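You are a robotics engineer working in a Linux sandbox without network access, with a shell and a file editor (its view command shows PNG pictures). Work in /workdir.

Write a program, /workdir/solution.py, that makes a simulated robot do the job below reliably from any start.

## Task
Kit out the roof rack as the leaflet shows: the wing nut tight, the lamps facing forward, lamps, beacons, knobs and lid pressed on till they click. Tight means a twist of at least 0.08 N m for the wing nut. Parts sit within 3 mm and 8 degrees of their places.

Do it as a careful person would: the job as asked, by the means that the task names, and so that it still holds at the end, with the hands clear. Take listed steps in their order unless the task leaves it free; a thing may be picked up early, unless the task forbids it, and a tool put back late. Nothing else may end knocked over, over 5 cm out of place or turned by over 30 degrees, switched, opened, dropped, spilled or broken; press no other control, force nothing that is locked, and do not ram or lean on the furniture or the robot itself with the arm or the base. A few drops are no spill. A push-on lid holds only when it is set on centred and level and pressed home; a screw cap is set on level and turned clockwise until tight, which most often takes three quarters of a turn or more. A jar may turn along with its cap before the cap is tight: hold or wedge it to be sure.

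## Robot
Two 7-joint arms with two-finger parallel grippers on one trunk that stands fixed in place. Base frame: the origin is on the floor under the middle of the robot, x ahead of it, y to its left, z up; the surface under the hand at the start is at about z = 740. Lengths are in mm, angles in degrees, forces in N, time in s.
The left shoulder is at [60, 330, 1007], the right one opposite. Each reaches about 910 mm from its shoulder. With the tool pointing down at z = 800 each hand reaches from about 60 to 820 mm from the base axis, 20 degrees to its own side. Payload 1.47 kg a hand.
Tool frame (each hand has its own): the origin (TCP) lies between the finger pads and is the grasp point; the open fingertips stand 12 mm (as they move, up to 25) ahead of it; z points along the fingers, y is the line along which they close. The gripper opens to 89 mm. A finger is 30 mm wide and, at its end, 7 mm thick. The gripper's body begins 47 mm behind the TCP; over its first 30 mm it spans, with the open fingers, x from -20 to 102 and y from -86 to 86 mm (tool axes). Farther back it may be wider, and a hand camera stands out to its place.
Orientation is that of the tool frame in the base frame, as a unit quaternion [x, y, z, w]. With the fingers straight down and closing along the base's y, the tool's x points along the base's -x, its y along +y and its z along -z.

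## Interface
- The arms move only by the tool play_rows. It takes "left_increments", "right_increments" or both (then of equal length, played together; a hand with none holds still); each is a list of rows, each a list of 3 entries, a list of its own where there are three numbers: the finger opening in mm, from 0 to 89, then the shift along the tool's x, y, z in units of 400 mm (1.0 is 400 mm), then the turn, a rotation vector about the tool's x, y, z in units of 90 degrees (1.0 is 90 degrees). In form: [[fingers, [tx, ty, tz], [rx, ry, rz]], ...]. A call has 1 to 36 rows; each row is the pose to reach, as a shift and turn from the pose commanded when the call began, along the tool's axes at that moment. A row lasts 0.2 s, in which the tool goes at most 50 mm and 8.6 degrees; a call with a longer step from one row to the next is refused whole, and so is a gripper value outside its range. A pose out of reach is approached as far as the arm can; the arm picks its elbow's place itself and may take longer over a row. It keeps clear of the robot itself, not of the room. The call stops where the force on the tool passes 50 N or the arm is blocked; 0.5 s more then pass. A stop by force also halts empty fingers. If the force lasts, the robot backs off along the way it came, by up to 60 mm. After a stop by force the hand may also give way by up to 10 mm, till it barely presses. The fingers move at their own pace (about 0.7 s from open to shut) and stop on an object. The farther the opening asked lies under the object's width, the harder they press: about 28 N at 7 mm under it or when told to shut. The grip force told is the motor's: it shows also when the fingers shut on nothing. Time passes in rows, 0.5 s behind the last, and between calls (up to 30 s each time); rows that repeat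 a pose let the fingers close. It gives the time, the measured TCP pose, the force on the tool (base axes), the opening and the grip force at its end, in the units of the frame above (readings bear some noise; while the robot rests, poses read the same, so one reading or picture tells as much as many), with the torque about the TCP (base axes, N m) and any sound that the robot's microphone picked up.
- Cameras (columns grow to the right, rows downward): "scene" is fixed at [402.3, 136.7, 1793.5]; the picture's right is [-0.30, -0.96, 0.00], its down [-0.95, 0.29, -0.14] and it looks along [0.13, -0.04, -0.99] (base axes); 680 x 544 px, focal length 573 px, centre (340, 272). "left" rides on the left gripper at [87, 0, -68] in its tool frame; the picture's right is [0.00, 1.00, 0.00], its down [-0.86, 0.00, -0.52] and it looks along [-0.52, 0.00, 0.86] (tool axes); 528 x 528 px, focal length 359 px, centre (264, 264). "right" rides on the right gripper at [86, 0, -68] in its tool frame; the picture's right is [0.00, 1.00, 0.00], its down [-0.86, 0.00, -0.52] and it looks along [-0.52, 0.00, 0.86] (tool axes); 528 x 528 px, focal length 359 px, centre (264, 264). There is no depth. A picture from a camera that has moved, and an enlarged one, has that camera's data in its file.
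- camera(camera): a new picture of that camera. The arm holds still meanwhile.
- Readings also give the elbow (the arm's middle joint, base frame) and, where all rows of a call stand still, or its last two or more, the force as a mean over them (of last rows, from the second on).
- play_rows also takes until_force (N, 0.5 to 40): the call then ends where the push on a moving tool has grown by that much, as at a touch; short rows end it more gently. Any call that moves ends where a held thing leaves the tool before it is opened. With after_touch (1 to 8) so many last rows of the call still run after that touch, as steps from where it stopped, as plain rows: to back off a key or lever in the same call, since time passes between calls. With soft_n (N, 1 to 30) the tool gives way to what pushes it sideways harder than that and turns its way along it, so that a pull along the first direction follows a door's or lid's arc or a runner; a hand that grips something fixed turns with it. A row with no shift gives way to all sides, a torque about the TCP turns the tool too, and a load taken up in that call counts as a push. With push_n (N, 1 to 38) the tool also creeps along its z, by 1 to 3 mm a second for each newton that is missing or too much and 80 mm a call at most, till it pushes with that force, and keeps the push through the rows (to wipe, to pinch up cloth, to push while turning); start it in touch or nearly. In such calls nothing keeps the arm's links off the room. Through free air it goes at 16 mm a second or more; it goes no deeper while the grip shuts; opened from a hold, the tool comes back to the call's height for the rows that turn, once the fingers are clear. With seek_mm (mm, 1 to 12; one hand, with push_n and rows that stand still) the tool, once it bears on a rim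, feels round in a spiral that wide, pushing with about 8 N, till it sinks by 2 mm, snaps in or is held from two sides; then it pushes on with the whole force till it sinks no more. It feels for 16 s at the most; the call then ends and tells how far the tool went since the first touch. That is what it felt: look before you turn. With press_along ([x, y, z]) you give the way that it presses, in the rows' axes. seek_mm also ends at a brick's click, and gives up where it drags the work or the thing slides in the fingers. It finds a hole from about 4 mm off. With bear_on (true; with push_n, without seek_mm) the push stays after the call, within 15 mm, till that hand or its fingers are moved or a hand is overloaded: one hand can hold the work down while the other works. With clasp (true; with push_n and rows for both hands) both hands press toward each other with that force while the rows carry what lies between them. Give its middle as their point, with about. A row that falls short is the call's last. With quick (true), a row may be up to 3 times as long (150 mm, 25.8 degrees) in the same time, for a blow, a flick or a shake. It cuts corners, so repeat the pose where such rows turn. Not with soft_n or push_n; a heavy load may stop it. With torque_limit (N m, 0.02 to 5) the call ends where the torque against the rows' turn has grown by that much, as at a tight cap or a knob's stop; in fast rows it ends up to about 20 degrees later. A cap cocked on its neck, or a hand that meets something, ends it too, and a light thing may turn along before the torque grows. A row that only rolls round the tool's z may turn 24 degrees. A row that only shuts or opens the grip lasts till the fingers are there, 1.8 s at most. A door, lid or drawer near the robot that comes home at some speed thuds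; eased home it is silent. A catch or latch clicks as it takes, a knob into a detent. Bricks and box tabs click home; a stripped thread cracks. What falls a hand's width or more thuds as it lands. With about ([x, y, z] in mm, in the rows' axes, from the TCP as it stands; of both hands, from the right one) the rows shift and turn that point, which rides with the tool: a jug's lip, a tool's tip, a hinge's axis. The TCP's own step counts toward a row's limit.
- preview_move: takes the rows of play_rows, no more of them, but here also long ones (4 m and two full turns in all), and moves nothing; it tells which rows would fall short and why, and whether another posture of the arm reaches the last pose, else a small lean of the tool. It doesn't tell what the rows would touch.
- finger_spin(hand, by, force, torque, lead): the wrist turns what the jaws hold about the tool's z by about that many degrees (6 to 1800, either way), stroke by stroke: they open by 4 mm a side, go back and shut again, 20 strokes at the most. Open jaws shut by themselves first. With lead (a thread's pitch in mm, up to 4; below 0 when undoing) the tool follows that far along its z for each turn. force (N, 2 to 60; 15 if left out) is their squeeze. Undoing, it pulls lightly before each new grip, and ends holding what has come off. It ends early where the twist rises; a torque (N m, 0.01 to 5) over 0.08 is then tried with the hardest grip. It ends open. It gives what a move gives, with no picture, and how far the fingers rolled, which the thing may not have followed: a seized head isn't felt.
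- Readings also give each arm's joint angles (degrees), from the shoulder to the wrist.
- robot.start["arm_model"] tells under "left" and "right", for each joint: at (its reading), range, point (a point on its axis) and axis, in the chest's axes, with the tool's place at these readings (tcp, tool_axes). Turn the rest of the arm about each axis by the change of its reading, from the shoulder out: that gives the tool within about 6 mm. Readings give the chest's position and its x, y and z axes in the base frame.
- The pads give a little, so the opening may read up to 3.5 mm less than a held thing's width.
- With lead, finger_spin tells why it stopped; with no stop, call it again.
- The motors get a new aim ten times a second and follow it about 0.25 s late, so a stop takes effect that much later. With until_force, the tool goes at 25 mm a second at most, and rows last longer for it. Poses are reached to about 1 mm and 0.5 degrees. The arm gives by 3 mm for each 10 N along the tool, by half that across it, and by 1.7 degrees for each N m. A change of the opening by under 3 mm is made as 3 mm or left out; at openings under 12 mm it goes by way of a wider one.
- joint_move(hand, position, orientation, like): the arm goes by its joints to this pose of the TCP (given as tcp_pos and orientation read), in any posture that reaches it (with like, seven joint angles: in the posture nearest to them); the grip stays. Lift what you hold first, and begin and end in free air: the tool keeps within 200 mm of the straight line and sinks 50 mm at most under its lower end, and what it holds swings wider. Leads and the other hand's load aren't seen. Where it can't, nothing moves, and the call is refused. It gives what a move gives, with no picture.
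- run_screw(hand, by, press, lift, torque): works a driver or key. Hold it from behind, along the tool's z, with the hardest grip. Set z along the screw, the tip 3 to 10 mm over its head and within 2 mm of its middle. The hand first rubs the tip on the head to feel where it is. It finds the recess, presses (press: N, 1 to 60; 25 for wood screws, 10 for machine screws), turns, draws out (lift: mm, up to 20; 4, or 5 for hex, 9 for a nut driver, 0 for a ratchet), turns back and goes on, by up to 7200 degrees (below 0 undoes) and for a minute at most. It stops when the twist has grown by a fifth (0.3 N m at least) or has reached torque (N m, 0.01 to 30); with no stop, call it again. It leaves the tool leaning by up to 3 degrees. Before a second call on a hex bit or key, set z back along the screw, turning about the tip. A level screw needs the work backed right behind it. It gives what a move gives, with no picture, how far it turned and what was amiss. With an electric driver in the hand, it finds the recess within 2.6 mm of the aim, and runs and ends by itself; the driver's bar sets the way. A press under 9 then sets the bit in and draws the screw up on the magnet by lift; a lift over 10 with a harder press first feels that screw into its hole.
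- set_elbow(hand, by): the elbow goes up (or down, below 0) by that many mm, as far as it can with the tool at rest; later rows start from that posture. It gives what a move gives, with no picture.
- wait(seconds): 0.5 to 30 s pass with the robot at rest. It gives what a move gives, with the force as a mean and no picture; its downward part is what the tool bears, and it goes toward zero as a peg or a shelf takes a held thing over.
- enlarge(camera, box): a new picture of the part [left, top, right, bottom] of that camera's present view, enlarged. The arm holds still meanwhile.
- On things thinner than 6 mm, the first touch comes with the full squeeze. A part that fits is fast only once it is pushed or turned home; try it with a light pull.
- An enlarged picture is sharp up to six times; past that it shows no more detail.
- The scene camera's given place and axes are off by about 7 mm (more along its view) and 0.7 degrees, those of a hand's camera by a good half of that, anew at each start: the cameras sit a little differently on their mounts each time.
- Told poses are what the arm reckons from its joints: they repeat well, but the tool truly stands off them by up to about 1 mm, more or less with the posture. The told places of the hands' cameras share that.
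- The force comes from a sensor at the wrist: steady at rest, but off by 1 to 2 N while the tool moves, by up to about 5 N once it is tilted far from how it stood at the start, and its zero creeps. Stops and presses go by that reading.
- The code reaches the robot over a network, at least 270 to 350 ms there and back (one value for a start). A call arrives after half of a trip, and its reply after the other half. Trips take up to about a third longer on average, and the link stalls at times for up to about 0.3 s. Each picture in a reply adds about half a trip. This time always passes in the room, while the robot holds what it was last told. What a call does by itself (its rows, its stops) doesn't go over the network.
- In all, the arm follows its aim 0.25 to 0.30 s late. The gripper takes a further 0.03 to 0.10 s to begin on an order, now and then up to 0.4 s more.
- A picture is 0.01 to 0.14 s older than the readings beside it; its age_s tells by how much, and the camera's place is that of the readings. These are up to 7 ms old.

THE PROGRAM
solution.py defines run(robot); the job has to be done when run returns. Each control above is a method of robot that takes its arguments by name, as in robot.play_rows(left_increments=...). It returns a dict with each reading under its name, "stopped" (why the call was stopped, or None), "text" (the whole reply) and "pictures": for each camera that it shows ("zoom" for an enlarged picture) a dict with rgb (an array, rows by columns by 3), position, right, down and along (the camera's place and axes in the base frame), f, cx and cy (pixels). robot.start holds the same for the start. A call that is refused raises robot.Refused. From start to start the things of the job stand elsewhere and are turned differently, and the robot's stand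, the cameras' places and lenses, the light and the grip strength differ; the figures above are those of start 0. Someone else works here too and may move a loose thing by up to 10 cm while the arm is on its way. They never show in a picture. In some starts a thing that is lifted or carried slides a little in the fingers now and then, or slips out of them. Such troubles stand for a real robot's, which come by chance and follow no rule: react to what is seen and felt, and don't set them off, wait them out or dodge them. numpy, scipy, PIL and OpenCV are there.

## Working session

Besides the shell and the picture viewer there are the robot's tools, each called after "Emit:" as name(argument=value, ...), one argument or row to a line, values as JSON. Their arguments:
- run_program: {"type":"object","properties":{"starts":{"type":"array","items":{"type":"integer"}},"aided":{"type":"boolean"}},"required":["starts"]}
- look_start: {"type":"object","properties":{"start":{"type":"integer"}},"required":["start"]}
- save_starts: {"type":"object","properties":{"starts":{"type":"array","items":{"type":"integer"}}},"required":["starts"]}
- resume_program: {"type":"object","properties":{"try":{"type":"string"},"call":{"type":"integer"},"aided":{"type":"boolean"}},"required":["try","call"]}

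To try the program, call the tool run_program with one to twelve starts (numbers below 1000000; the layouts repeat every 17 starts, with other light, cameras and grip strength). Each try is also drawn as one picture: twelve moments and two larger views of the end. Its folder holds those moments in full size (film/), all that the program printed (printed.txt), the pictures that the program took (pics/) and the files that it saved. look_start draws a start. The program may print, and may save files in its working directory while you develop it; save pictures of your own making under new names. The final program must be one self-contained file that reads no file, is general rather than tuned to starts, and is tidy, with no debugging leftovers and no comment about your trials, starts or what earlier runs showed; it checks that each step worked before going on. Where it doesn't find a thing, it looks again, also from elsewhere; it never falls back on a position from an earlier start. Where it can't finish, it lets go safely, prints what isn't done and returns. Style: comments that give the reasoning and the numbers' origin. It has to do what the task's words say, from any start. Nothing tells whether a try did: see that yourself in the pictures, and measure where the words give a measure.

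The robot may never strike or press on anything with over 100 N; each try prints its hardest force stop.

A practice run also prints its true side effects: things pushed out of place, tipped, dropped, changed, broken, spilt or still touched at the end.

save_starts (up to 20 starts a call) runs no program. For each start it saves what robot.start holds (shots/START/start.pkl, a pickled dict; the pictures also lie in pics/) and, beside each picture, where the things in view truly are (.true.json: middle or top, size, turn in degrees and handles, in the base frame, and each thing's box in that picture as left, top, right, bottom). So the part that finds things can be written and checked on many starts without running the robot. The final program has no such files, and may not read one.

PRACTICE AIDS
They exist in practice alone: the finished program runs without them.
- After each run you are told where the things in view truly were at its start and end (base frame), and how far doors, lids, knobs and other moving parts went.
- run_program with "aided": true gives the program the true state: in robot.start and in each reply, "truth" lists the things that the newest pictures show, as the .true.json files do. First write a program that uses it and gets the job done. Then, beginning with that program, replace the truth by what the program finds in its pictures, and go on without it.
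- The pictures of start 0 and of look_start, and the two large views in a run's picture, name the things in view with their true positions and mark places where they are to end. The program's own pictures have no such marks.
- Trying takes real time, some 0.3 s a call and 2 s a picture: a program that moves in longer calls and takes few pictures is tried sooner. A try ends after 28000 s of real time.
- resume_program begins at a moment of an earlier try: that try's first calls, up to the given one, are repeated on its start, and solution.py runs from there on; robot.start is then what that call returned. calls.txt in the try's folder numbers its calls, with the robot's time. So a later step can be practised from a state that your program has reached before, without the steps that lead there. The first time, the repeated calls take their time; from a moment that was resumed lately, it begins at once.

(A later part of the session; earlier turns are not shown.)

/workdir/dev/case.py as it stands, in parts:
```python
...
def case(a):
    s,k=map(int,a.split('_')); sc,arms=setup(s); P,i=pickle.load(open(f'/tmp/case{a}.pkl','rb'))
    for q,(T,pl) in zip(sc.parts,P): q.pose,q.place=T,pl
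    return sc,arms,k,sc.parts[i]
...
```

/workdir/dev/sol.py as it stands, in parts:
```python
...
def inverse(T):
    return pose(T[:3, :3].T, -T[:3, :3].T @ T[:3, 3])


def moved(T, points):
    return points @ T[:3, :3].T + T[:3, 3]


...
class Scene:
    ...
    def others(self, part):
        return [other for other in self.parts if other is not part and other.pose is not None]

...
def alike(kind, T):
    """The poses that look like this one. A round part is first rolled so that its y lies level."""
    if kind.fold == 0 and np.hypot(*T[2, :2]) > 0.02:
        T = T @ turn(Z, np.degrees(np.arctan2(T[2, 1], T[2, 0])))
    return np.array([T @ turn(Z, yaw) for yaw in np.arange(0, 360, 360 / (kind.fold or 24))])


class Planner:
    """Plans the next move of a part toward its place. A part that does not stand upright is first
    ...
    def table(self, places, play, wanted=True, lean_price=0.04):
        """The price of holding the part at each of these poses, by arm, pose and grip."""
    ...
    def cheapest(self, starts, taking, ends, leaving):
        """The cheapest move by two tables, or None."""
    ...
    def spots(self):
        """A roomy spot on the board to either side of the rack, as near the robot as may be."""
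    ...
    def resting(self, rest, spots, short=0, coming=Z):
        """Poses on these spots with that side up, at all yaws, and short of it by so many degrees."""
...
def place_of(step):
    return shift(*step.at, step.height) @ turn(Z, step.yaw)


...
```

```bash
cd /workdir; cat src/g_planner.py src/h_eyes.py
```

```text
# ---------------------------------------------------------------------------------------------
# Planning: which hand takes a part how, and where it puts it down.
# ---------------------------------------------------------------------------------------------

# A move takes a part with a tool pose in the part's own frame, and leaves it at a pose.
Move = collections.namedtuple('Move', 'price arm start grip width end')
PICK_PLAY, RELEASE_PLAY = 7, 5    # by how much the fingers stand wider than the part


@functools.cache
def grips_of(kind):
    """All ways to hold a kind of part: tool poses in its frame by direction and place on the pad,
    each direction's width and firmness, and a price that rises as the pads cover less of their patch."""
    places = box((0, -5, 5, -9, 9, -12, 12), [0], (-9, -4, 0, 1.5, 3, 4.5, 6.5, 9, 12))
    tools, holds, prices = [], [], []
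    for hold in kind.holds:
        patch = box(*(np.linspace(low, high, 1 + 15 * (high > low)) for low, high in (hold.xs, hold.ys, hold.zs)))
        jaw, tip = shift(patch.mean(0)) @ swing(Y, hold.closing), fingertip(hold.width)
        covers = []
        for flip, pitch in itertools.product((0, 180), range(-180, 180, 5)):
            T = jaw @ turn(Y, pitch) @ turn(Z, flip) @ poses(np.eye(3), places - tip * Z)
            x, _, z = np.moveaxis((patch - T[:, None, :3, 3]) @ T[:, :3, :3], -1, 0)
            # The part must stay short of the links behind the fingers.
            deepest = tip - ((kind.shape.corners - T[:, None, :3, 3]) @ T[0, :3, 2]).min(1)
            covers.append(((np.abs(x) < 14) & (z < tip - 1.3) & (z > tip - 36)).mean(1) * (deepest < 50))
            tools.append(T)
            holds.append(hold)
        share = np.array(covers) / np.max(covers)
        prices.append(np.where(share > 0.3, 3 / np.maximum(share, 0.3) + np.abs(places[:, 0]) / 6, np.inf))
    return np.array(tools), np.array([h.width for h in holds]), np.array([h.firm for h in holds]), np.vstack(prices)


def alike(kind, T):
    """The poses that look like this one. A round part is first rolled so that its y lies level."""
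    if kind.fold == 0 and np.hypot(*T[2, :2]) > 0.02:
        T = T @ turn(Z, np.degrees(np.arctan2(T[2, 1], T[2, 0])))
    return np.array([T @ turn(Z, yaw) for yaw in np.arange(0, 360, 360 / (kind.fold or 24))])


class Planner:
    """Plans the next move of a part toward its place. A part that does not stand upright is first
    stood on a free spot of the board: it is taken with the hand leaning one way and put down
    with it leaning the other way. Where no arm reaches for that, it is first laid down anew."""

    def __init__(self, scene, arms, part, shunned):
        self.scene, self.arms, self.part, self.kind, self.shunned = scene, arms, part, part.kind, shunned
        self.room = Room(scene, part)
        self.grips, self.widths, self.firm, self.prices = grips_of(part.kind)

    def table(self, places, play, wanted=True, lean_price=0.04):
        """The price of holding the part at each of these poses, by arm, pose and grip."""
        tools = places[:, None] @ self.grips[:, 0]
        lean = angle_between(tools[..., :3, 2], -Z)
        slant = np.degrees(np.arcsin(np.abs(tools[..., 2, 1]).clip(0, 1)))
        possible = (lean < 72) & (slant < 32)
        price = np.full(lean.shape + self.prices.shape[1:], np.inf)
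        for width in set(self.widths):
            i, j, k = np.nonzero((possible & (self.widths == width))[..., None] & np.isfinite(self.prices) & wanted)
            price[i, j, k] = self.room.crowding(places[i] @ self.grips[j, k], width, min(width + play, 89))
        price += (lean_price * lean + 0.08 * slant)[..., None]
        i, j = np.nonzero(np.isfinite(price).any(2))
        tools = places[i] @ self.grips[j, price[i, j].argmin(1)]
        strain = np.full((len(self.arms),) + lean.shape, np.inf)
        for a, arm in enumerate(self.arms if len(i) else []):
            strain[a, i, j] = arm.chain.strain(tools, self.room)
            for side, T in self.shunned:
                same = (angle_between(tools[:, :3, 0], T[:3, 0]) < 8) & (angle_between(tools[:, :3, 2], T[:3, 2]) < 8)
                strain[a, i, j] += 15 * (same & (side == arm.side) & (np.linalg.norm(tools[:, :3, 3] - T[:3, 3], axis=1) < 40))
        return (price + strain[..., None]).astype('f4')

    def cheapest(self, starts, taking, ends, leaving):
        """The cheapest move by two tables, or None."""
        total = taking.min(1) + self.prices + leaving.min(1)
        a, j, k = np.unravel_index(total.argmin(), total.shape)
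        if not np.isfinite(total[a, j, k]):
            return None
        start, end = starts[taking[a, :, j, k].argmin()], ends[leaving[a, :, j, k].argmin()]
        return Move(total[a, j, k], self.arms[a], start, self.grips[j, k], self.widths[j], end)

    def onward(self, places, leaving):
        """For each of these poses, the price of the cheapest move from it."""
        taking = self.table(places, PICK_PLAY, np.isfinite(leaving).any((0, 1)))
        return (taking + (self.prices + leaving.min(1))[:, None]).min((0, 2, 3))

    def spots(self):
        """A roomy spot on the board to either side of the rack, as near the robot as may be."""
        relief, station = self.scene.relief(self.part), self.scene.station
        raised = relief.heights > station[2, 3] + BOARD + 1
        space = Relief(relief.centre, cv2.distanceTransform((~raised).astype('u1'), cv2.DIST_L2, 5))
        spots = []
        for side in 1, -1:
            grid = moved(station, box(np.arange(-145, 135, 5), side * np.arange(100, 280, 5), [BOARD]))
            merit = np.minimum(space.at(grid), 75) - 0.1 * np.linalg.norm(grid[:, :2] - [520, 100 * side], axis=1)
            spots.append(grid[np.where(space.at(grid) > self.kind.shape.radius + 8, merit, merit - 100).argmax()])
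        return spots

    def resting(self, rest, spots, short=0, coming=Z):
        """Poses on these spots with that side up, at all yaws, and short of it by so many degrees."""
        R = swing(rest, Z)
        if short:
            R = R @ turn(np.cross(coming, rest), short)
        corners = moved(R, self.kind.shape.corners - self.kind.shape.middle)
        places = [shift(spot - corners[:, 2].min() * Z) @ turn(Z, yaw) @ R @ shift(-self.kind.shape.middle)
                  for spot in spots for yaw in range(0, 360, 30)]
        return np.array(places)

    def setting_down(self, rest, spots, coming, later, wanted):
        """Poses and table for putting the part down with that side up, with the later prices added."""
        shorts = (0, self.kind.rock / 2, self.kind.rock) if 45 < angle_between(coming, rest) < 135 else (0,)
        ends = np.concatenate([self.resting(rest, spots, short, coming) for short in shorts])
        extra = np.concatenate([later + 8 * short / max(self.kind.rock, 1) for short in shorts])
        ends, extra = ends[np.isfinite(extra)], extra[np.isfinite(extra)]
        if not len(ends):
            raise Stuck(f'there is no spot from which the {self.kind.name} could go on')
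        return ends, self.table(ends, PICK_PLAY, wanted) + extra[:, None, None].astype('f4')

    def plan(self, goal):
        """Returns the next move, and whether it ends at the goal."""
        starts, goals = alike(self.kind, self.part.pose), alike(self.kind, goal)
        taking = self.table(starts, PICK_PLAY)
        wanted = np.isfinite(taking).any((0, 1))
        mounting = self.table(goals, RELEASE_PLAY, self.firm[:, None], lean_price=0.2)
        up = starts[0][2, :3]
        # The tilt of a small part is not seen well enough to make up for it, so it is stood flat first.
        upright = angle_between(up, Z) < (32 if self.kind.shape.radius > 40 else 4)
        direct = self.cheapest(starts, taking, goals, mounting) if upright else None
        if direct and direct.price < 25:
            return direct, True
        spots = self.spots()
        from_upright = self.onward(self.resting(Z, spots), mounting)
        moves = [self.cheapest(starts, taking, *self.setting_down(Z, spots, up, from_upright, wanted))]
        if direct and (not moves[0] or direct.price < moves[0].price + 10):
            return direct, True
        # Laying it down anew is one more move, which is given the price of 10 for its own risks.
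        if up[2] < 0.5 and any(r[2] == 0 for r in self.kind.rests) and (not moves[0] or moves[0].price > 45):
            rest = min((r for r in self.kind.rests if r[2] == 0), key=lambda r: angle_between(r, up))
            from_lying = self.onward(self.resting(rest, spots), self.setting_down(Z, spots, rest, from_upright, True)[1])
            moves.append(self.cheapest(starts, taking, *self.setting_down(rest, spots, up, from_lying + 10, wanted)))
        if not any(moves):
            raise Stuck(f'no hand can take the {self.kind.name} as it lies')
        return min((move for move in moves if move), key=lambda move: move.price), False


# ---------------------------------------------------------------------------------------------
# Looking: the survey of the table, and close looks at single parts.
# ---------------------------------------------------------------------------------------------

DOWN = turn(Y, 180)    # fingers straight down, the camera on the robot's side


def aimed(R, spot, distance):
    """The tool pose, turned as R, at which the camera looks at a spot from that far."""
    return shift(spot - moved(R @ MOUNT, distance * Z)) @ R


class Eyes:
    """Moves the cameras about and keeps the scene up to date."""

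    def __init__(self, robot):
        self.arms = [Arm(robot, side) for side in ('left', 'right')]
        self.scene, self.working = None, None

    def park(self, arm):
        """Out to its own side, where the other arm never comes."""
        aside = pose((turn(Z, 180) @ DOWN)[:3, :3], arm.chain.shoulder * [1, 1.55, 1] + [210, 0, 40])
        if np.linalg.norm(arm.tool[:3, 3] - aside[:3, 3]) > 30:
            arm.travel(aside, Room(self.scene))

    def travel(self, arm, goal, opening=None):
        if arm is not self.working:
            self.park(self.arms[arm is self.arms[0]])
            self.working = arm
        arm.travel(goal, Room(self.scene), opening)

    def find_station(self):
        """Finds the rack roughly, from where the hands are or else from higher up and farther out."""
        # The hands start over the table, whose height the task gives as about 740.
        views = []
        for step in None, (-40, 0, 60), (60, 60, 0), (60, -120, 0):
            for arm in self.arms:
                if step:
                    arm.move(shift(step) @ arm.tool, 40)
                views.append(arm.picture())
            rack = find_rack(views, 740)
            if rack is not None:
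                self.scene = Scene(rack, find_leaflet(views, rack))
                return
        raise Stuck('the rack is nowhere to be seen')

    def sweep(self, arm, spots, yaw=180):
        """Whole pictures from 330 mm over these spots of the board, given in the station's frame."""
        views, room = [], Room(self.scene)
        for x, y in spots:
            spot = moved(self.scene.station, np.array([x, y, BOARD]))
            # Straight down if the arm can, else more and more on a slant.
            R = turn(Z, yaw) @ DOWN @ turn(Y, 31.16)
            away = np.cross(spot - arm.chain.shoulder, Z)
            goals = np.array([aimed(turn(away, lean) @ R, spot, 330) for lean in (0, -12, 12, -24, 24, 36, 48)])
            fine = np.isfinite(arm.chain.strain(goals, room) + room.crowding(goals, 89, 89))
            if fine.any():
                self.travel(arm, goals[fine.argmax()], 89)
                views.append(arm.picture())
        return views

    def sweep_table(self, arm, yaw=180):
        side = np.sign(arm.chain.shoulder[1])
        return self.sweep(arm, [(x, side * y) for x, y in ((-130, 260), (120, 260), (120, 70), (-130, 70))], yaw)

    def go_and_see(self, spot, distance, part=None, seen_from=(), arms=None):
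        """Brings a camera to where it has a clear view of a spot, from another side than before."""
        room, options = Room(self.scene), []
        hiding = self.scene.relief(part)
        for arm in arms or self.arms:
            away = np.cross(spot - arm.chain.shoulder, Z)
            goals = np.array([aimed(turn(away, lean) @ turn(Z, yaw) @ DOWN, spot, distance)
                              for lean in (0, 15, 30, 45) for yaw in range(0, 360, 20)])
            rays = -(goals @ MOUNT)[:, :3, 2]
            line = spot + np.arange(12, 90, 3.)[:, None, None] * rays
            price = arm.chain.strain(goals, room) + room.crowding(goals, 89, 89)
            price += 15 * (line[..., 2] < hiding.at(line) + 4).any(0) + np.abs(angle_between(rays, Z) - 35) / 4
            price += np.degrees(np.abs(arm.chain.solve(goals)[0] - arm.joints).max(1)) / 40 + 4 * (arm is not self.working)
            for view in seen_from:
                price += (55 - angle_between(rays, view.pose[:3, 3] - spot)).clip(0) / 2
            options.append((price.min(), arm, goals[price.argmin()]))
        price, arm, goal = min(options, key=lambda option: option[0])
        if not np.isfinite(price):
            raise Stuck('no camera can be brought to a place that has to be seen')
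        self.travel(arm, goal, 89)
        return arm

    def feel_height(self, arm, rack):
        """Touches the lamp bar between its pins with shut fingers. Returns the deck's height as
        the arm reckons it, and a picture of the fingers half shut."""
        turns = np.array([rack @ shift(LAMP_PINS[0][0], 0, BAR + fingertip(0)) @ turn(Z, yaw) @ DOWN for yaw in (0, 180)])
        touch = turns[arm.chain.strain(turns, Room(self.scene)).argmin()]
        self.travel(arm, shift(0, 0, 45) @ touch, 20)
        fingers = arm.picture()
        arm.move(shift(0, 0, 12) @ touch, 8, 0)
        if not arm.move(shift(0, 0, -7) @ touch, 1, until_force=3):
            raise Stuck('the lamp bar was not felt where it was seen')
        height = arm.tool[2, 3] - fingertip(arm.gap) - BAR
        arm.move(shift(0, 0, 45) @ touch, 10)
        return height, fingers

    def calibrate(self, arm, views):
        """Finds where the camera sits on this hand. Returns the rack's pose as this arm reckons
        it, and three more pictures of the rack from the sides."""
        arm.lens.mount = find_fingers(views[-2:])
        rack, sides = self.scene.rack, []
        for _ in range(3):
            self.go_and_see(moved(rack, np.array([-30, 0, 0])), 270, seen_from=sides or views[-1:], arms=[arm])
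            sides.append(arm.picture())
        rack = fit_rack(sides, [view.behind_jaws for view in sides], rack, [9, 9, 6, 0.2, 0.2, 2], (12, 3, 1.5), True)[0]
        arm.lens.mount, rack, _ = calibrate(views[-2:], sides + views[-2:], rack, 6)
        rack[2, 3], fingers = self.feel_height(arm, rack)
        arm.lens.mount, rack, share = calibrate(views[-2:] + [fingers], sides + views[-2:], rack, 0.3)
        note('calibrated', arm.side, share, six(rack), six(inverse(MOUNT) @ arm.lens.mount))  # DEV
        if share < 0.35:
            raise Stuck(f'the rack does not fit the pictures of the {arm.side} camera')
        arm.lens.grey = deck_colour(sides + views[-2:], rack)
        return rack, sides

    def survey(self):
        """Calibrates both cameras and looks for all parts."""
        self.find_station()
        views, racks = [], []
        for arm in self.arms:
            own = self.sweep_table(arm)
            rack, sides = self.calibrate(arm, own)
            views, racks = views + own + sides, racks + [rack]
        rack = level_pose(np.mean(racks, 0))
        for arm, own in zip(self.arms, racks):
            arm.lens.offset = (rack - own)[:3, 3]
            arm.tool = shift(arm.lens.offset) @ arm.tool
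        self.scene = Scene(rack, find_leaflet(views, rack))
        doubts = {part: self.scene.search(part, views) for part in self.scene.parts}
        note('survey', [(p.kind.name, f and round(float(f.colour), 2)) for p, f in doubts.items()])  # DEV
        for part, found in doubts.items():
            if found is None or found.colour < SURE:
                with contextlib.suppress(Stuck):
                    self.locate(part, views)

    def glance(self, arm, but=None):
        """Takes a whole picture, follows the rack in it, and marks the loose parts that it no longer
        shows where they were. Returns the rack's pose as the arm reckons it in this posture."""
        scene, view = self.scene, arm.picture()
        veils, spread = [scene.veil(view)], np.array([1.5, 1.5, 0.6, 0.1, 0.1, 0.5])
        rack, found, sought = fit_rack([view], veils, scene.rack, spread, (2.5, 1.2, 0.7))
        note('glance', view.call, six(inverse(scene.rack) @ rack), found / max(sought, 1), sought)  # DEV
        # A rack that has kept its place shows over half of its edges.
        if sought > 100 and found < 0.5 * sought:
            wide = fit_rack([view], veils, scene.rack, spread * [4, 4, 1, 1, 1, 4], (10, 3, 1.2, 0.7), True)
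            note('  wide', six(inverse(scene.rack) @ wide[0]), wide[1] / max(wide[2], 1), wide[2])  # DEV
            if wide[1] > 1.2 * found:
                rack, found, sought = wide
        if found > max(0.42 * sought, 100):
            scene.move_rack(level_pose(rack, scene.station[2, 3]))
        elif sought > 500:
            scene.rack_doubted = True
            raise Stuck('the rack is no longer where it was')
        for part in scene.others(None):
            if part.place is None and part is not but:
                colour, seen = Finder(scene, part, [view], part.middle).agreement(part.pose)
                if seen > 0.7 and colour < -0.2:
                    note('gone', part.kind.name, part.middle, colour)  # DEV
                    part.doubted = True
        return rack if found > 0.42 * sought else scene.rack

    def find_rack_again(self):
        """Looks for the rack from high up, starting from its last pose and from its grey outline."""
        scene, views = self.scene, []
        for _ in range(2):
            views.append(self.go_and_see(scene.rack[:3, 3], 330, seen_from=views).picture())
        fits = []
        for guess in scene.rack, find_rack(views, scene.table):
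            if guess is not None:
                scene.move_rack(guess)
                veils = [scene.veil(view) for view in views]
                fits.append(fit_rack(views, veils, guess, [9, 9, 0.6, 0.1, 0.1, 3], (12, 3, 1.2, 0.7), True))
        rack, found, sought = max(fits, key=lambda fit: fit[1])
        note('rack again', six(rack), found / sought)  # DEV
        scene.move_rack(level_pose(rack, scene.station[2, 3]))
        scene.rack_doubted = False

    def look_at(self, part):
        """Takes close looks at a part from two sides. Returns whether it is there."""
        spot, radius, views = part.middle, part.kind.shape.radius, []
        for _ in range(2):
            arm = self.go_and_see(spot, 170 + radius, part, views)
            if not views:
                self.glance(arm, part)
            views.append(arm.picture(spot[None], radius + 14))
        found = Finder(self.scene, part, views, spot, least=0).best(part.pose)
        show('look', part, views, found)  # DEV
        part.pose, part.doubted = found.pose if credit(found) > LIKELY else None, False
        return part.pose is not None

    def locate(self, part, views=()):
        """Finds out just how a part lies. If it is not where it was, looks round that place, then
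        all over the table, then all over it again from the other side."""
        if part.pose is not None:
            part.left_at = part.middle
            if self.look_at(part):
                return
        last = part.left_at

        def nearby():
            if last is None:
                return []
            arm = self.go_and_see(last, 330, part)
            first = arm.picture()
            return [first, self.go_and_see(last, 330, part, [first]).picture()]

        for look in (lambda: views, nearby, lambda: [v for arm in self.arms for v in self.sweep_table(arm)],
                     lambda: [v for arm in self.arms for v in self.sweep_table(arm, 90) + self.sweep_table(arm, 270)]):
            pictures, wrong = look(), []
            while pictures and len(wrong) < 3 and self.scene.search(part, pictures, wrong):
                wrong.append(part.middle)
                if self.look_at(part):
                    return
        raise Stuck(f'the {part.kind.name} is nowhere to be seen')
```

```bash
cd /workdir; cat src/i_job.py; cat dev/hooks.py; cat dev/plan.py dev/case.py; cat solution.py
```

```text
# ---------------------------------------------------------------------------------------------
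# The job.
# ---------------------------------------------------------------------------------------------

# A step of the leaflet: the part, its place on the rack (x and y, height, yaw), how it is made
# fast, and at what heights over that place it meets its pin or frame and comes to rest by itself.
Step = collections.namedtuple('Step', 'kind at height yaw fixing lead rest')
LADDER_PLACE = tuple(np.mean(LADDER_PINS, 0))
STEPS = ([Step(WHEEL, STUD, 0, 0, None, 41, 0), Step(NUT, STUD, 30, 0, 'screw', 11, 5.6),
          Step(LADDER, LADDER_PLACE, 7, 0, None, 20, 0), Step(LADDER, LADDER_PLACE, 13, 0, None, 14, 0)]
         + [Step(KNOB, at, 19, 0, 'press', 8, 2) for at in LADDER_PINS]
         + [Step(BEACON, at, 13, 0, 'press', 6.3, 2) for at in POSTS]
         + [Step(COOLER, COOLER_FRAME, 0, 90, None, 6.2, 0), Step(LID, COOLER_FRAME, 22, 90, 'press', 4, 1),
            Step(EXTINGUISHER, SMALL_RING, 0, -90, None, 9, 0), Step(BOTTLE, BIG_RING, 0, 0, None, 9, 0)]
         + [Step(can, at, 0, -90, None, 7, 0) for can, at in zip(CANS, CAN_FRAMES)]
         + [Step(LAMP, at, BAR, 0, 'press', 7.2, 2) for at in LAMP_PINS])


def place_of(step):
    return shift(*step.at, step.height) @ turn(Z, step.yaw)


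class Job:
    def __init__(self, robot):
        self.eyes = Eyes(robot)
        self.arms = self.eyes.arms
        self.shunned = []    # tool poses at which something went wrong
        self.done = []       # (step, part)

    @property
    def scene(self):
        return self.eyes.scene

    @staticmethod
    def way_out(tool, width, part, T):
        """How far the hand has to back off till its fingers are 10 mm over the part."""
        tips = moved(tool, hand_points(width, min(width + PICK_PLAY, 89))[0])
        return moved(T, part.kind.shape.corners)[:, 2].max() - tips[:, 2].min() + 10

    def take(self, part, move):
        """Takes a part, after a last look from right above it."""
        arm, tool = move.arm, move.start @ move.grip
        way = self.way_out(tool, move.width, part, move.start)
        self.eyes.travel(arm, backed_off(tool, way + 10), 89)
        view = arm.picture(moved(move.start, part.kind.shape.corners), 8)
        found = Finder(self.scene, part, [view], part.middle, least=0).confirm(move.start)
        show('hover', part, [view], found, move.start)  # DEV
        if found is None:
            raise Stuck(f'the {part.kind.name} is no longer where it was')
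        tool = found.pose @ move.grip
        # The fingers take 0.7 s to come in, so four rows pass before the hand goes down.
        over = backed_off(tool, way)
        arm.play([*paced(np.array([arm.tool, over]), 5), *[over] * 3], move.width + PICK_PLAY)
        stopped = arm.move(tool, 5, until_force=6)
        if not stopped:
            arm.grip(move.width - 8)
        if stopped or not move.width - 4 < arm.gap < move.width + 2.5:
            self.shunned.append((arm.side, tool))
            arm.grip(move.width + PICK_PLAY)
            arm.move(backed_off(tool, way), 8)
            raise Stuck(f'the {part.kind.name} did not come between the fingers')
        part.left_at, part.pose, part.place, part.fast = part.middle, None, None, False
        # The pads centre and square the part, but leave it where it is along them.
        held = inverse(move.grip)
        held[[0, 2], 3] += moved(inverse(arm.tool), tool[:3, 3])[[0, 2]]
        arm.load = Load(part, held, move.width, tool)
        arm.move(backed_off(tool, way), 8)

    def let_go(self, arm, play):
        """Opens the fingers by that much and backs off."""
        (part, held, width, _), arm.load = arm.load, None
        part.pose = arm.tool @ held
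        arm.grip(width + play)
        arm.move(backed_off(arm.tool, self.way_out(arm.tool, width, part, part.pose)), 8)

    def look_in_hand(self, arm):
        """Looks how the load sits in the fingers. Returns its pose."""
        part, held, _, taken = arm.load
        view = arm.picture(moved(arm.tool @ held, part.kind.shape.corners), 12)
        finder = Finder(self.scene, part, [view], moved(view.tool @ held, part.kind.shape.middle), least=0)
        found = finder.in_hand(view.tool, held, -taken[2, :3])
        show('held', part, [view], found, view.tool @ held)  # DEV
        arm.load = arm.load._replace(held=inverse(view.tool) @ found.pose)
        return found.pose

    def set_down(self, arm, end):
        """Puts the load down on the board."""
        self.eyes.travel(arm, raised(end @ inverse(arm.load.held), 25))
        self.look_in_hand(arm)
        tool = end @ inverse(arm.load.held)
        if not arm.move(raised(tool, 6), 5, until_force=4):
            arm.move(raised(tool, -8), 1, until_force=2.5)
        note('set down', (arm.tool - tool)[:3, 3])  # DEV
        self.let_go(arm, PICK_PLAY)

    def mount(self, arm, place, step):
        """Puts the load in its place, given in the rack's frame, and makes it fast."""
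        part = arm.load.part
        self.eyes.travel(arm, raised(self.scene.rack @ place @ inverse(arm.load.held), step.lead + 12))
        self.look_in_hand(arm)
        end = level_pose(self.eyes.glance(arm) @ place)
        checkpoint(self)  # DEV

        def caught():
            """Whether the part still stands on the pin or rim; its chamfer takes up 1 mm."""
            note('high', six(inverse(end) @ arm.tool @ arm.load.held))  # DEV
            return (arm.tool @ arm.load.held - end)[2, 3] > (step.lead - 1 + step.rest) / 2

        tool, arm.sounds = end @ inverse(arm.load.held), []
        # The joints have some play, so the aim is corrected once more just over the pin.
        if not arm.move(raised(tool, step.lead + 3), 3, until_force=4):
            arm.move(raised(tool, -6), 2, until_force=4)
        for newtons in 6, 10:
            if caught():
                arm.push(newtons)
        if caught():
            self.look_in_hand(arm)
        if caught():
            arm.push(9, 2, seek_mm=2)
        if caught():
            raise Stuck(f'the {part.kind.name} did not find its place')
        # Past about 14 N, a part slides in the fingers.
        if step.fixing == 'press' and not arm.clicked():
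            arm.push(12)
            caught()  # DEV
        part.fast = arm.clicked()
        note('mounted', part.kind.name, part.fast)  # DEV
        self.let_go(arm, RELEASE_PLAY)

    def over(self, part, height, gaps, sweep=0):
        """The arm and the tool pose that bring the fingertips to that height on a part's axis, as
        upright as may be, with room to roll the hand clockwise by the sweep."""
        room, spot, options = Room(self.scene, part), moved(part.pose, height * Z), []
        rolls = np.array([turn(Z, roll) for roll in np.linspace(0, sweep, sweep // 20 + 1)])
        for arm, lean in itertools.product(self.arms, (0, 3, 6, 9, 12)):
            leaning = shift(spot) @ turn(np.cross(spot - arm.chain.shoulder, Z), lean)
            for yaw in range(0, 360, 30):
                tools = leaning @ turn(Z, yaw_of(self.scene.rack) + yaw) @ DOWN @ shift(0, 0, -fingertip(gaps[0])) @ rolls
                price = np.mean(arm.chain.strain(tools, room) + room.crowding(tools, *gaps))
                if np.abs(np.diff(arm.chain.solve(tools)[0][:, 6])).max(initial=0) < 1:
                    options.append((price + lean + (arm is not self.eyes.working), arm, tools[0]))
        price, arm, tool = min(options, key=lambda option: option[0])
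        if not np.isfinite(price):
            raise Stuck(f'no hand reaches the top of the {part.kind.name}')
        return arm, tool

    def screw(self, part):
        """Turns the nut by its wings, which stand loosely between the fingertips: that forgives a
        hand that is off the stud's axis or leans. The thread is 6 turns long, with a pitch of 1 mm."""
        slot, clear = 12, 42
        # The hub is 8.3 mm high and the wings 15.7.
        arm, start = self.over(part, 10.3, (slot, clear), 178)
        roll = (yaw_of(start @ DOWN) - yaw_of(part.pose)) % 180
        self.eyes.travel(arm, raised(start @ turn(Z, roll), 25), clear)
        start = self.eyes.glance(arm, part) @ inverse(self.scene.rack) @ start
        for stroke in range(20):
            if arm.move(start @ turn(Z, roll), 5, until_force=5):
                raise Stuck('the fingers met something beside the wing nut')
            arm.grip(slot)
            free = arm.torque[2]
            stopped = arm.play([start @ turn(Z, r) for r in np.linspace(roll, 180, 24)[1:]], torque_limit=0.15)
            twist = free - arm.torque[2]
            note('stroke', stroke, twist, stopped)  # DEV
            if stopped:
                arm.play([arm.tool] * 4)
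                twist = -arm.torque[2]
                arm.play([arm.tool @ turn(Z, -8)] * 4)
                twist += arm.torque[2]
                note('twist', twist)  # DEV
            arm.grip(clear)
            if stopped:
                part.fast = twist > 0.1
                break
            arm.play([arm.tool @ turn(Z, -r) for r in np.linspace(0, 178, 9)[1:]])
            start, roll = raised(start, -0.5 * (180 - roll) / 180 * (stroke < 12)), 0
        arm.move(raised(arm.tool, 25), 8)

    def press(self, part):
        """Presses a part home with the shut fingertips."""
        arm, tool = self.over(part, part.kind.height, (0, 0))
        self.eyes.travel(arm, raised(tool, 15), 0)
        arm.sounds = []
        if arm.move(raised(tool, -7), 2, until_force=4):
            for newtons in 10, 16, 23, 30, 36:
                if not arm.clicked():
                    arm.push(newtons)
            arm.push(1)
        part.fast = arm.clicked()
        note('pressed', part.fast, (arm.tool - tool)[:3, 3])  # DEV
        arm.move(raised(tool, 20), 8)

    def height_on_place(self, part, step):
        """How high a part stands over its place, or None unless it is square on its pin or frame."""
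        goal = self.scene.rack @ place_of(step)
        off = min((inverse(goal) @ T for T in alike(part.kind, part.pose)), key=lambda T: np.linalg.norm(rotation_vector(T)))
        note('home?', part.kind.name, six(off))  # DEV
        turned = angle_between(off[:3, 2], Z) if part.kind.fold == 0 or part.kind is NUT else np.linalg.norm(rotation_vector(off))
        return off[2, 3] if np.hypot(*off[:2, 3]) < 2.5 and turned < 6 else None

    def recover(self):
        """Puts down what a hand still holds, where it was taken, and lifts the hand."""
        arm = self.eyes.working
        if arm.load:
            with contextlib.suppress(Stuck):
                arm.move(raised(arm.tool, 45), 8)
                self.eyes.travel(arm, backed_off(arm.load.taken, 40))
                arm.move(arm.load.taken, 3, until_force=3)
                self.let_go(arm, PICK_PLAY)
        arm.move(raised(arm.tool, 30), 10)

    def do(self, step):
        loose = [part for part in self.scene.parts if part.kind is step.kind and part.place is None]
        part = loose[0]
        for _ in range(7):
            try:
                checkpoint(self)  # DEV
                if self.scene.rack_doubted:
                    self.eyes.find_rack_again()
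                self.eyes.locate(part)
                height = self.height_on_place(part, step)
                if height is not None and height < 2.5 and (part.fast or not step.fixing):
                    part.place = place_of(step) @ turn(Z, (part.kind is NUT) * yaw_of(inverse(self.scene.rack) @ part.pose))
                    return
                if height is not None and height < step.lead - 2 and step.fixing:
                    self.screw(part) if step.fixing == 'screw' else self.press(part)
                    continue
                for other in self.scene.others(part):
                    if other.doubted:
                        self.eyes.locate(other)
                rack = self.scene.rack
                move, last = Planner(self.scene, self.arms, part, self.shunned).plan(rack @ place_of(step))
                note('move', part.kind.name, move.arm.side, move.price, move.width, last, six(move.start @ move.grip), six(move.end @ move.grip))  # DEV
                self.take(part, move)
                if last:
                    self.mount(move.arm, inverse(rack) @ move.end, step)
                else:
                    self.set_down(move.arm, move.end)
            except Stuck as trouble:
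                print(trouble)
                note('TROUBLE', trouble)  # DEV
                troubled(trouble)  # DEV
                self.recover()
        raise Stuck(f'the {step.kind.name} would not go in its place')
# dev hooks, exec'd into the solution's namespace by solution.py
import pickle, sys, os, time, re
np.set_printoptions(precision=2,suppress=True,linewidth=200)
LOGF=None; CALLS=[0]; NV=[0]; T0=time.time(); NOW=[0]
def six(T): return np.r_[T[:3,3],rotation_vector(T)]
def tidy(x):
    return round(float(x),2) if isinstance(x,(float,np.floating)) else type(x)(map(tidy,x)) if type(x) in (tuple,list) else x
def note(*a):
    global LOGF
    if LOGF is None: LOGF=open('log.txt','a',buffering=1)
    print(f'#{CALLS[0]} t{NOW[0]:.0f} r{time.time()-T0:.0f}',*map(tidy,a),file=LOGF)
def trace(arm,reply):
    NOW[0]=reply['t']
    extra=[l for l in reply['text'].split('\n') if l and not re.match(r"\s*(left_|right_|chest|t: |left joints|right joints|stopped)",l)]
    note('   .',arm.side[0],arm.tool[:3,3].round(1),'tilt',(arm.tool[:2,2]*57.3).round(1),'gap',arm.gap,*(['J',np.degrees(arm.joints).round().astype(int)] if VERBOSE else []),'F',arm.force,'M',np.round(arm.torque,3).tolist(),(reply['stopped'] or '').split('; the commanded')[0],' / '.join(extra)[:400])
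def keep(arm,view,picture):
    NV[0]+=1; view.n=NV[0]; view.call=CALLS[0]
    os.makedirs('v',exist_ok=True)
    meta={k:v for k,v in picture.items() if k!='rgb'}
    pickle.dump(dict(meta=meta,png=cv2.imencode('.png',picture['rgb'])[1],gap=arm.gap,side=arm.side,mount=arm.lens.mount,grey=arm.lens.grey,offset=arm.lens.offset,truth=TRUTH[0],load=arm.load and (JOB[0].scene.parts.index(arm.load[0]),*arm.load[1:]),state=JOB[0].scene and scene_state(JOB[0].scene)),open(f'v/{CALLS[0]:04d}.pkl','wb'))
TRUTH=[None]; VERBOSE=False
def overlay(view,items,gamma=.6):
    im=(255*(view.rgb[...,::-1]/255.)**gamma).astype('u1').copy()
    for shape,T,c in items:
        C=inverse(view.pose)@T
        for u,v in view.project(moved(C,shape.points[shape.showing(inverse(C)[:3,3])]))-.5:
            if abs(u)<5000 and abs(v)<5000: cv2.circle(im,(int(u*16),int(v*16)),24,c,-1,cv2.LINE_AA,4)
    return im
def show(tag,part,views,found,before=None):
    os.makedirs('o',exist_ok=True); sh=part.kind.shape
    d=''
    if found is not None and before is not None:
        ax=pose(views[0].tool[:3,:3] if tag=='held' else np.eye(3),moved(before,sh.middle)); d=six(inverse(ax)@found.pose@inverse(before)@ax)
    tr=''
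    if found is not None and TRUTH[0]:
        t=min(TRUTH[0],key=lambda t:np.linalg.norm(moved(found.pose,sh.middle)-t.get('centre',[0,0,0]))); tr=(t['name'],(moved(found.pose,sh.middle)-t['centre']).round(1).tolist(),t.get('tilt'),t.get('yaw'))
    note(tag,part.kind.name,[v.call for v in views],'none' if found is None else f'{moved(found.pose,sh.middle)} tilt {angle_between(found.pose[:3,2],Z):.1f} yaw {np.degrees(np.arctan2(found.pose[1,0],found.pose[0,0])):.0f} c{found.colour:.2f} e{found.edges:.2f}',d,tr)
    for v in views:
        im=cv2.resize(overlay(v,([(sh,before,(0,0,255))] if before is not None else [])+([(sh,found.pose,(0,255,0))] if found is not None else [])),(352,352),interpolation=cv2.INTER_AREA)
        cv2.putText(im,f'{v.call} {tag}',(4,16),0,.55,(255,255,0),2); cv2.imwrite(f'o/{v.call:04d}_{tag}.jpg',im)
    sc=JOB[0].scene if JOB[0] else None
    if sc: pickle.dump(dict(tag=tag,part=sc.parts.index(part),views=[v.call for v in views],before=before,found=found and tuple(found),state=scene_state(sc)),open(f'v/{CALLS[0]:04d}_{tag}.pkl','wb'))
JOB=[None]
def scene_state(sc): return dict(rack=sc.rack,station=sc.station,leaflet=sc.leaflet,parts=[{k:v for k,v in p.__dict__.items() if k!='kind'} for p in sc.parts])
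def scene_from(st):
    sc=Scene(st.get('station',st['rack']),None); sc.leaflet=st['leaflet']
    for p,d in zip(sc.parts,st['parts']): p.__dict__.update(d)
    sc.move_rack(st['rack'])
    return sc
class Proxy:
    def __init__(s,r): s._r=r; s.start=r.start; s.Refused=r.Refused
    def __getattr__(s,n):
        f=getattr(s._r,n)
        def g(**k):
            CALLS[0]+=1
            r=f(**k)
            if r.get('truth'): TRUTH[0]=r['truth']
            return r
        return g
def checkpoint(job,name=None):
    sc=job.scene; name=name or str(CALLS[0])
    if not os.path.exists('cp_start.pkl'): pickle.dump(START[0],open('cp_start.pkl','wb'))
    st=dict(calls=CALLS[0],scene=scene_state(sc),working=job.arms.index(job.eyes.working),
        arms=[dict({k:v for k,v in a.__dict__.items() if k not in('robot','chain','lens','load','heard')},mount=a.lens.mount,grey=a.lens.grey,offset=a.lens.offset,load=a.load and (sc.parts.index(a.load[0]),*a.load[1:])) for a in job.arms])
    pickle.dump(st,open(f'cp_{name}.pkl','wb'))
START=[None]
def begin(robot,cp=None):
    r=Proxy(robot)
    if cp is None:
        START[0]={k:v for k,v in robot.start.items()}; job=Job(r)
    else:
        st=pickle.load(open(cp,'rb')); st['start']=st.get('start') or pickle.load(open(os.path.dirname(cp)+'/cp_start.pkl','rb')); CALLS[0]=st['calls']; r.start=START[0]=st['start']; job=Job(r)
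        job.eyes.scene=scene_from(st['scene']); job.eyes.working=job.arms[st['working']]
        for a,d in zip(job.arms,st['arms']):
            a.lens.mount,a.lens.grey,a.lens.offset,l=d.pop('mount'),d.pop('grey'),d.pop('offset',np.zeros(3)),d.pop('load'); a.__dict__.update(d); a.load=l and Load(job.scene.parts[l[0]],*l[1:])
    JOB[0]=job
    return job
TROUBLES=[]; MAXT=2
class Skip(Exception): pass
def troubled(t):
    TROUBLES.append(str(t))
    if len(TROUBLES)>MAXT or 'nowhere' in str(t) or 'no hand' in str(t) or 'no spot' in str(t):
        JOB[0].recover(); raise Skip(str(t))
def steps(job,ks):
    import traceback
    for k in ks:
        TROUBLES.clear(); note('=== STEP',k,STEPS[k].kind.name)
        try: job.do(STEPS[k])
        except (Skip,Stuck) as e: note('=== SKIPPED',k,e); print('skipped',k,e)
        except Exception: note('=== CRASH',traceback.format_exc()); print('crash',k); job.recover()
    checkpoint(job)
from det import *
class R: pass
def setup(s):
    V,T,o,sc=scene_of(s)
    for p,P in zip(sc.parts,pickle.load(open(f'/tmp/det{s}.pkl','rb'))): p.pose=P
    r=R(); r.start=pickle.load(open(f'/workdir/shots/{s%17}/start.pkl','rb'))
    return sc,[Arm(r,h) for h in('left','right')]
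def simulate(sc,arms,k,p,verbose=True):
    step=STEPS[k]; kind=step.kind; goal=sc.rack@place_of(step); t0=time.time(); first=p.pose
    out=f'{k} {kind.name} {moved(inverse(sc.station),p.middle)[:2].round()} t{angle_between(p.pose[:3,2],Z):.0f}:'; n=0; worst=0
    for n in range(1,6):
        try: m,fin=Planner(sc,arms,p,[]).plan(goal)
        except Stuck as e: out+=' STUCK '+str(e); worst=999; break
        a,b=m.start@m.grip,m.end@m.grip; worst=max(worst,m.price)
        out+=f' [{m.arm.side[0]} {m.price:.0f} w{m.width:.0f} {angle_between(a[:3,2],-Z):.0f}>{angle_between(b[:3,2],-Z):.0f}'
        if fin: out+=']'; break
        rest=min(kind.rests,key=lambda r:angle_between(r,m.end[2,:3])); sh=angle_between(rest,m.end[2,:3])
        out+=f" {'up' if rest[2]==1 else 'lay'}{sh:.0f}]"
        P=about(moved(m.end,kind.shape.middle),swing(m.end[:3,:3]@rest,Z))@m.end; p.pose=shift(0,0,sc.rack[2,3]+BOARD-moved(P,kind.shape.corners)[:,2].min())@P
    p.pose=goal; p.place=place_of(step)
    return out+f' {time.time()-t0:.0f}s',n,worst
if __name__=='__main__':
  for s in map(int,sys.argv[1:]):
    sc,arms=setup(s); print('==',s,s%17,sc.rack[:2,3]); N=0
    for k,step in enumerate(STEPS):
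        p=[p for p in sc.parts if p.kind is step.kind and p.place is None][0]
        if p.pose is None: print(k,'missing'); p.place=place_of(step); p.pose=sc.rack@p.place; continue
        pickle.dump(([(q.pose,q.place) for q in sc.parts],sc.parts.index(p)),open(f'/tmp/case{s}_{k}.pkl','wb'))
        out,n,worst=simulate(sc,arms,k,p); N+=n
        if worst>55 or n>3: print(out,flush=True)
    print('moves',N,flush=True)
from plan import *
def case(a):
    s,k=map(int,a.split('_')); sc,arms=setup(s); P,i=pickle.load(open(f'/tmp/case{a}.pkl','rb'))
    for q,(T,pl) in zip(sc.parts,P): q.pose,q.place=T,pl
    return sc,arms,k,sc.parts[i]
def picture(sc,p,tag,R=90):
    rel=sc.relief(); c=rel.cells(p.middle); h=rel.heights[c[0]-R:c[0]+R,c[1]-R:c[1]+R][::-1,::-1]
    im=cv2.applyColorMap((np.sqrt(((h-sc.table)/80).clip(0,1))*255).astype('u1'),cv2.COLORMAP_TURBO); im=cv2.resize(im,(360,360),interpolation=cv2.INTER_NEAREST)
    cv2.putText(im,tag,(4,16),0,.55,(255,255,255),2); return im
if __name__=='__main__':
    ims=[]
    for a in sys.argv[1:]:
        sc,arms,k,p=case(a); pl=Planner(sc,arms,p,[]); starts=alike(p.kind,p.pose); ims.append(picture(sc,p,a+' '+p.kind.name))
        t=pl.table(starts,PICK_PLAY); keep=[x.chain.strain for x in arms]
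        for x in arms: x.chain.strain=lambda T,r:np.zeros(len(T))
        t0=pl.table(starts,PICK_PLAY)
        cnt=lambda t:{float(w):int(np.isfinite(t[:,:,pl.widths==w]).any(3).any(1).sum()) for w in set(pl.widths)}
        tools=starts[:,None]@pl.grips[:,0]; ok=np.isfinite(t0).any((0,3)); 
        print(a,p.kind.name,p.middle.round(),'up',p.pose[2,:3],'free',cnt(t0[:1]),'reach',cnt(t),'leans',np.percentile(angle_between(tools[ok][:,:3,2],-Z),[0,100]).round() if ok.any() else '')
    sheet(ims,4)
exec(open('/workdir/dev/sol.py').read()); exec(open('/workdir/dev/hooks.py').read())
def run(robot):
    job=begin(robot,'/workdir/runs/012_start0/cp_wheel.pkl')
    arm=job.arms[0]; sc=job.scene; R=arm.robot
    def comp(T):
        _,p,a=arm.chain.forward(arm.joints[None]); J=np.cross(a[0],T[:3,3]-p[0])
        return (J.T/np.array([1500,1500,1000,1000,1000,800,800]))@J/1000
    for spot in [(585,175)]:
        T=shift(*spot,sc.station[2,3]+BOARD+fingertip(0))@turn(Z,90)@DOWN
        job.eyes.travel(arm,raised(T,15),0)
        C=comp(T); note('C',C.round(3).tolist())
        k=C[:,2]/C[2,2]
        def touch():
            arm.move(raised(T,8),5); arm.move(raised(T,-4),1,until_force=3); return arm.tool.copy()
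        for tag,d,o in [('plain',Z,{}),('soft1',Z,dict(soft_n=1)),('soft2',Z,dict(soft_n=2)),('lean.5',Z+.5*(k-Z),{}),('lean1',k,{})]:
            t=touch(); note('--',tag)
            for n in 8,16:
                try: arm.play([arm.tool]*8,push_n=n,press_along=list(-arm.tool[:3,:3].T@unit(d)),**o)
                except Stuck as e: note(e)
                note(tag,n,'moved',six(inverse(t)@arm.tool)[3:],(arm.tool-t)[:3,3],'F',arm.force)
        # plain rows
        t=touch(); note('-- rows'); 
        for n in 4,4,4,4,-16:
            v=-arm.tool[:3,:3].T@(C[:,2]*n)
            arm.read(R.play_rows(left_increments=[[0,list(v*min(k+1,2)/2/400),[0,0,0]] for k in range(5)]))
            note('rows',n,(arm.tool-t)[:3,3],'F',arm.force)
        arm.move(raised(T,20),5)
```

```bash
cd /workdir; cat /tmp/p1.txt /tmp/p2.txt | cut -c1-170; cat dev/det.py | head -40; cat dev/ed.py; ps aux | grep python | head
```

```text
== 102 0 [614.   70.5]
4 knob [-199.   -5.] t180: [l 55 w14 0>65 lay25] [l 25 w14 0>65 up25] [l 8 w14 0>0] 6s
moves 31
== 103 1 [564.  -29.5]
moves 27
== 104 2 [564.  -29.5]
moves 29
== 105 3 [564.  -29.5]
1 wing nut [164.  -8.] t114: STUCK no hand can take the wing nut as it lies 4s
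4 knob [-43. 177.] t180: [l 59 w14 5>60 lay25] [l 28 w14 5>60 up25] [l 8 w14 0>0] 6s
moves 33
== 106 4 [664.  -29.5]
1 wing nut [166. 221.] t76: STUCK no hand can take the wing nut as it lies 3s
4 knob [-138.  322.] t180: [l 55 w14 60>5 lay25] [r 25 w14 0>65 up25] [r 8 w14 0>0] 6s
7 beacon [187.  49.] t90: STUCK no hand can take the beacon as it lies 3s
13 green can [189. -45.] t90: STUCK no hand can take the green can as it lies 12s
moves 35
== 107 5 [614.   20.5]
7 beacon [178.   1.] t90: STUCK no hand can take the beacon as it lies 4s
12 red can [186. -68.] t90: STUCK no hand can take the red can as it lies 13s
moves 29
== 108 6 [564.  -79.5]
3 sand ladder [-66. 276.] t0: STUCK there is no spot from which the sand ladder could go on 0s
10 extinguisher [181.  33.] t90: STUCK no hand can take the extinguisher as it lies 58s
moves 31
== 109 7 [ 564.  -129.5]
3 sand ladder [-66. 275.] t0: STUCK there is no spot from which the sand ladder could go on 0s
moves 31
== 110 8 [614.   20.5]
9 lid [ 161. -137.] t32: STUCK no hand can take the lid as it lies 0s
== 111 9 [564.  -29.5]
moves 28
== 112 10 [564.  -29.5]
1 wing nut [234. 291.] t90: STUCK no hand can take the wing nut as it lies 4s
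moves 30
== 113 11 [564.   70.5]
1 wing nut [164.  96.] t85: STUCK no hand can take the wing nut as it lies 4s
7 beacon [247. 246.] t102: STUCK no hand can take the beacon as it lies 4s
moves 30
== 114 12 [614.   20.5]
10 missing
14 blue can [ 118. -286.] t0: STUCK no hand can take the blue can as it lies 1s
15 lamp [  24. -318.] t90: STUCK no hand can take the lamp as it lies 11s
18 lamp [ -39. -312.] t114: STUCK no hand can take the lamp as it lies 10s
moves 27
== 115 13 [614.  -29.5]
4 knob [-79. 166.] t180: [l 58 w14 0>65 lay25] [l 28 w14 0>65 up25] [l 10 w14 0>0] 6s
5 knob [-68. 311.] t90: STUCK no hand can take the knob as it lies 3s
moves 31
== 116 14 [614.   20.5]
1 wing nut [163.  82.] t110: STUCK no hand can take the wing nut as it lies 4s
6 beacon [ 119. -111.] t90: STUCK no hand can take the beacon as it lies 4s
13 green can [ 185. -209.] t90: STUCK no hand can take the green can as it lies 12s
from data import *
NAMES={'wheel':'spare wheel','cooler':'model cooler','lid':'cooler lid','sand ladder':'sand ladder','gas bottle':'model gas bottle','extinguisher':'model fire extinguisher','beacon':'beacon','wing nut':'wing nut','lamp':'spot lamp','knob':'ladder knob'}
def scene_of(s):
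    V,T,o=views(s)
    for h in('left','right'):
        vs=[v for v in V if v.h==h]; c=[]
        for v in vs:
            P=moved(v.rack,box(np.arange(5,105,5),np.arange(-30,70,5),[0])); uv=v.pixels(P); ok=(uv>2).all(1)&(uv<526).all(1)&~v.behind_jaws(moved(inverse(v.pose),P))
            c.append(v.smooth[uv[ok,1].astype(int),uv[ok,0].astype(int)])
        vs[0].lens.grey=np.median(np.vstack(c),0)
    rack=o@shift(0,0.5,-0.4)
    return V,T,o,Scene(rack,find_leaflet(V,rack))
if __name__=='__main__':
  for s in map(int,sys.argv[1:]):
    t0=time.time(); V,T,o,sc=scene_of(s)
    r=find_rack(V,740); print(s,'rack',six(inverse(o)@r),'leaflet',moved(inverse(o),sc.leaflet[0])[[0,4]].mean(0))
    out=[]
    for p in sc.parts:
        LOG.clear(); ok=sc.search(p,V); cs=','.join('%.2f'%f.colour for n,f in LOG)
        if not ok: out.append(f'{p.kind.name} MISSING {cs}'); continue
        c=[x for x in T if x['name']==NAMES.get(p.kind.name,'model jerry can')]
        x=min(c,key=lambda x:np.linalg.norm(p.middle-x['centre'])) if c else None
        q=max(f.colour for n,f in LOG)
        d=np.linalg.norm(p.middle-x['centre']) if x else 999
        tilt=angle_between(p.pose[:3,2],Z)
        bad=(d>5 or abs(tilt-x['tilt'])>15) if x else True
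        if d>20 and p.kind in(LAMP,): bad=False
        if bad or q<.5 or (len(LOG)>1 and p.kind not in (LAMP,KNOB,BEACON)): out.append(f"{p.kind.name} d{d:.1f} tilt {tilt:.0f}/{x['tilt'] if x else ''} q{cs}")
    print('  ',round(time.time()-t0),'s',' | '.join(out),flush=True)
    pickle.dump([p.pose for p in sc.parts],open(f'/tmp/det{s}.pkl','wb'))
def sub(f,a,b,n=1):
    s=open('/workdir/src/'+f).read(); assert a in s,(f,a); open('/workdir/src/'+f,'w').write(s.replace(a,b) if n==0 else s.replace(a,b,n))
def between(f,a,b,new):
    s=open('/workdir/src/'+f).read(); i=s.index(a); j=s.index(b,i) if b else len(s); open('/workdir/src/'+f,'w').write(s[:i]+new+s[j:])
agent     5159  0.0  0.0   4320  2616 ?        S    17:36   0:00 grep python
```

```bash
cd /workdir/dev; export OMP_NUM_THREADS=1 OPENBLAS_NUM_THREADS=1; pkill -f plan.py; cat > /tmp/t.py <<'E'
import sys; sys.path.insert(0,'/workdir/dev')
from case import *
for a in '108_3','109_3','108_2':
    sc,arms,k,p=case(a); pl=Planner(sc,arms,p,[]); starts=alike(p.kind,p.pose); goals=alike(p.kind,sc.rack@place_of(STEPS[k]))
    t=pl.table(starts,PICK_PLAY); m=pl.table(goals,RELEASE_PLAY,pl.firm[:,None],.2)
    print(a,p.middle,'take',t.min((1,2,3)),'mount',m.min((1,2,3)), pl.cheapest(starts,t,goals,m) is not None)
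    sp=pl.spots(); print(sp, pl.table(pl.resting(Z,sp),PICK_PLAY).min((1,2,3)))
    print([ (q.kind.name,moved(inverse(sc.rack),q.middle).round()) for q in sc.others(p) if np.abs(moved(inverse(sc.rack),q.middle)[1])<130])
E
python /tmp/t.py
```

```text
108_3 [498.27 196.26 762.42] take [0.32 0.56] mount [inf inf] False
[array([599. , 120.5, 748.6]), array([ 499. , -219.5,  748.6])] [2.29 2.34]
[('wheel', array([58., 27., 15.])), ('sand ladder', array([ 53., -52.,  10.])), ('gas bottle', array([-37., 126.,   2.])), ('extinguisher', array([181.,  33., -18.])), ('wing nut', array([58., 27., 38.])), ('lamp', array([-162.,  -72.,  -13.])), ('knob', array([ 78., 126., -15.]))]
109_3 [497.57 145.24 762.67] take [0.31 0.31] mount [inf inf] False
[array([599. , 100.5, 748.6]), array([ 559. , -274.5,  748.6])] [2.29 2.29]
[('wheel', array([58., 27., 15.])), ('sand ladder', array([ 53., -52.,  10.])), ('blue can', array([-196., -103.,   -6.])), ('beacon', array([-157.,  -51.,  -13.])), ('wing nut', array([58., 27., 38.])), ('knob', array([-190.,   57.,  -23.])), ('knob', array([-66., 122., -15.]))]
108_2 [498.38 134.01 762.94] take [0.31 0.31] mount [ 7.45 10.53] True
[array([599. , 120.5, 748.6]), array([ 499. , -219.5,  748.6])] [2.29 2.34]
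[('wheel', array([58., 27., 15.])), ('gas bottle', array([-37., 126.,   2.])), ('extinguisher', array([181.,  33., -18.])), ('wing nut', array([58., 27., 38.])), ('lamp', array([-162.,  -72.,  -13.])), ('knob', array([ 78., 126., -15.]))]
```

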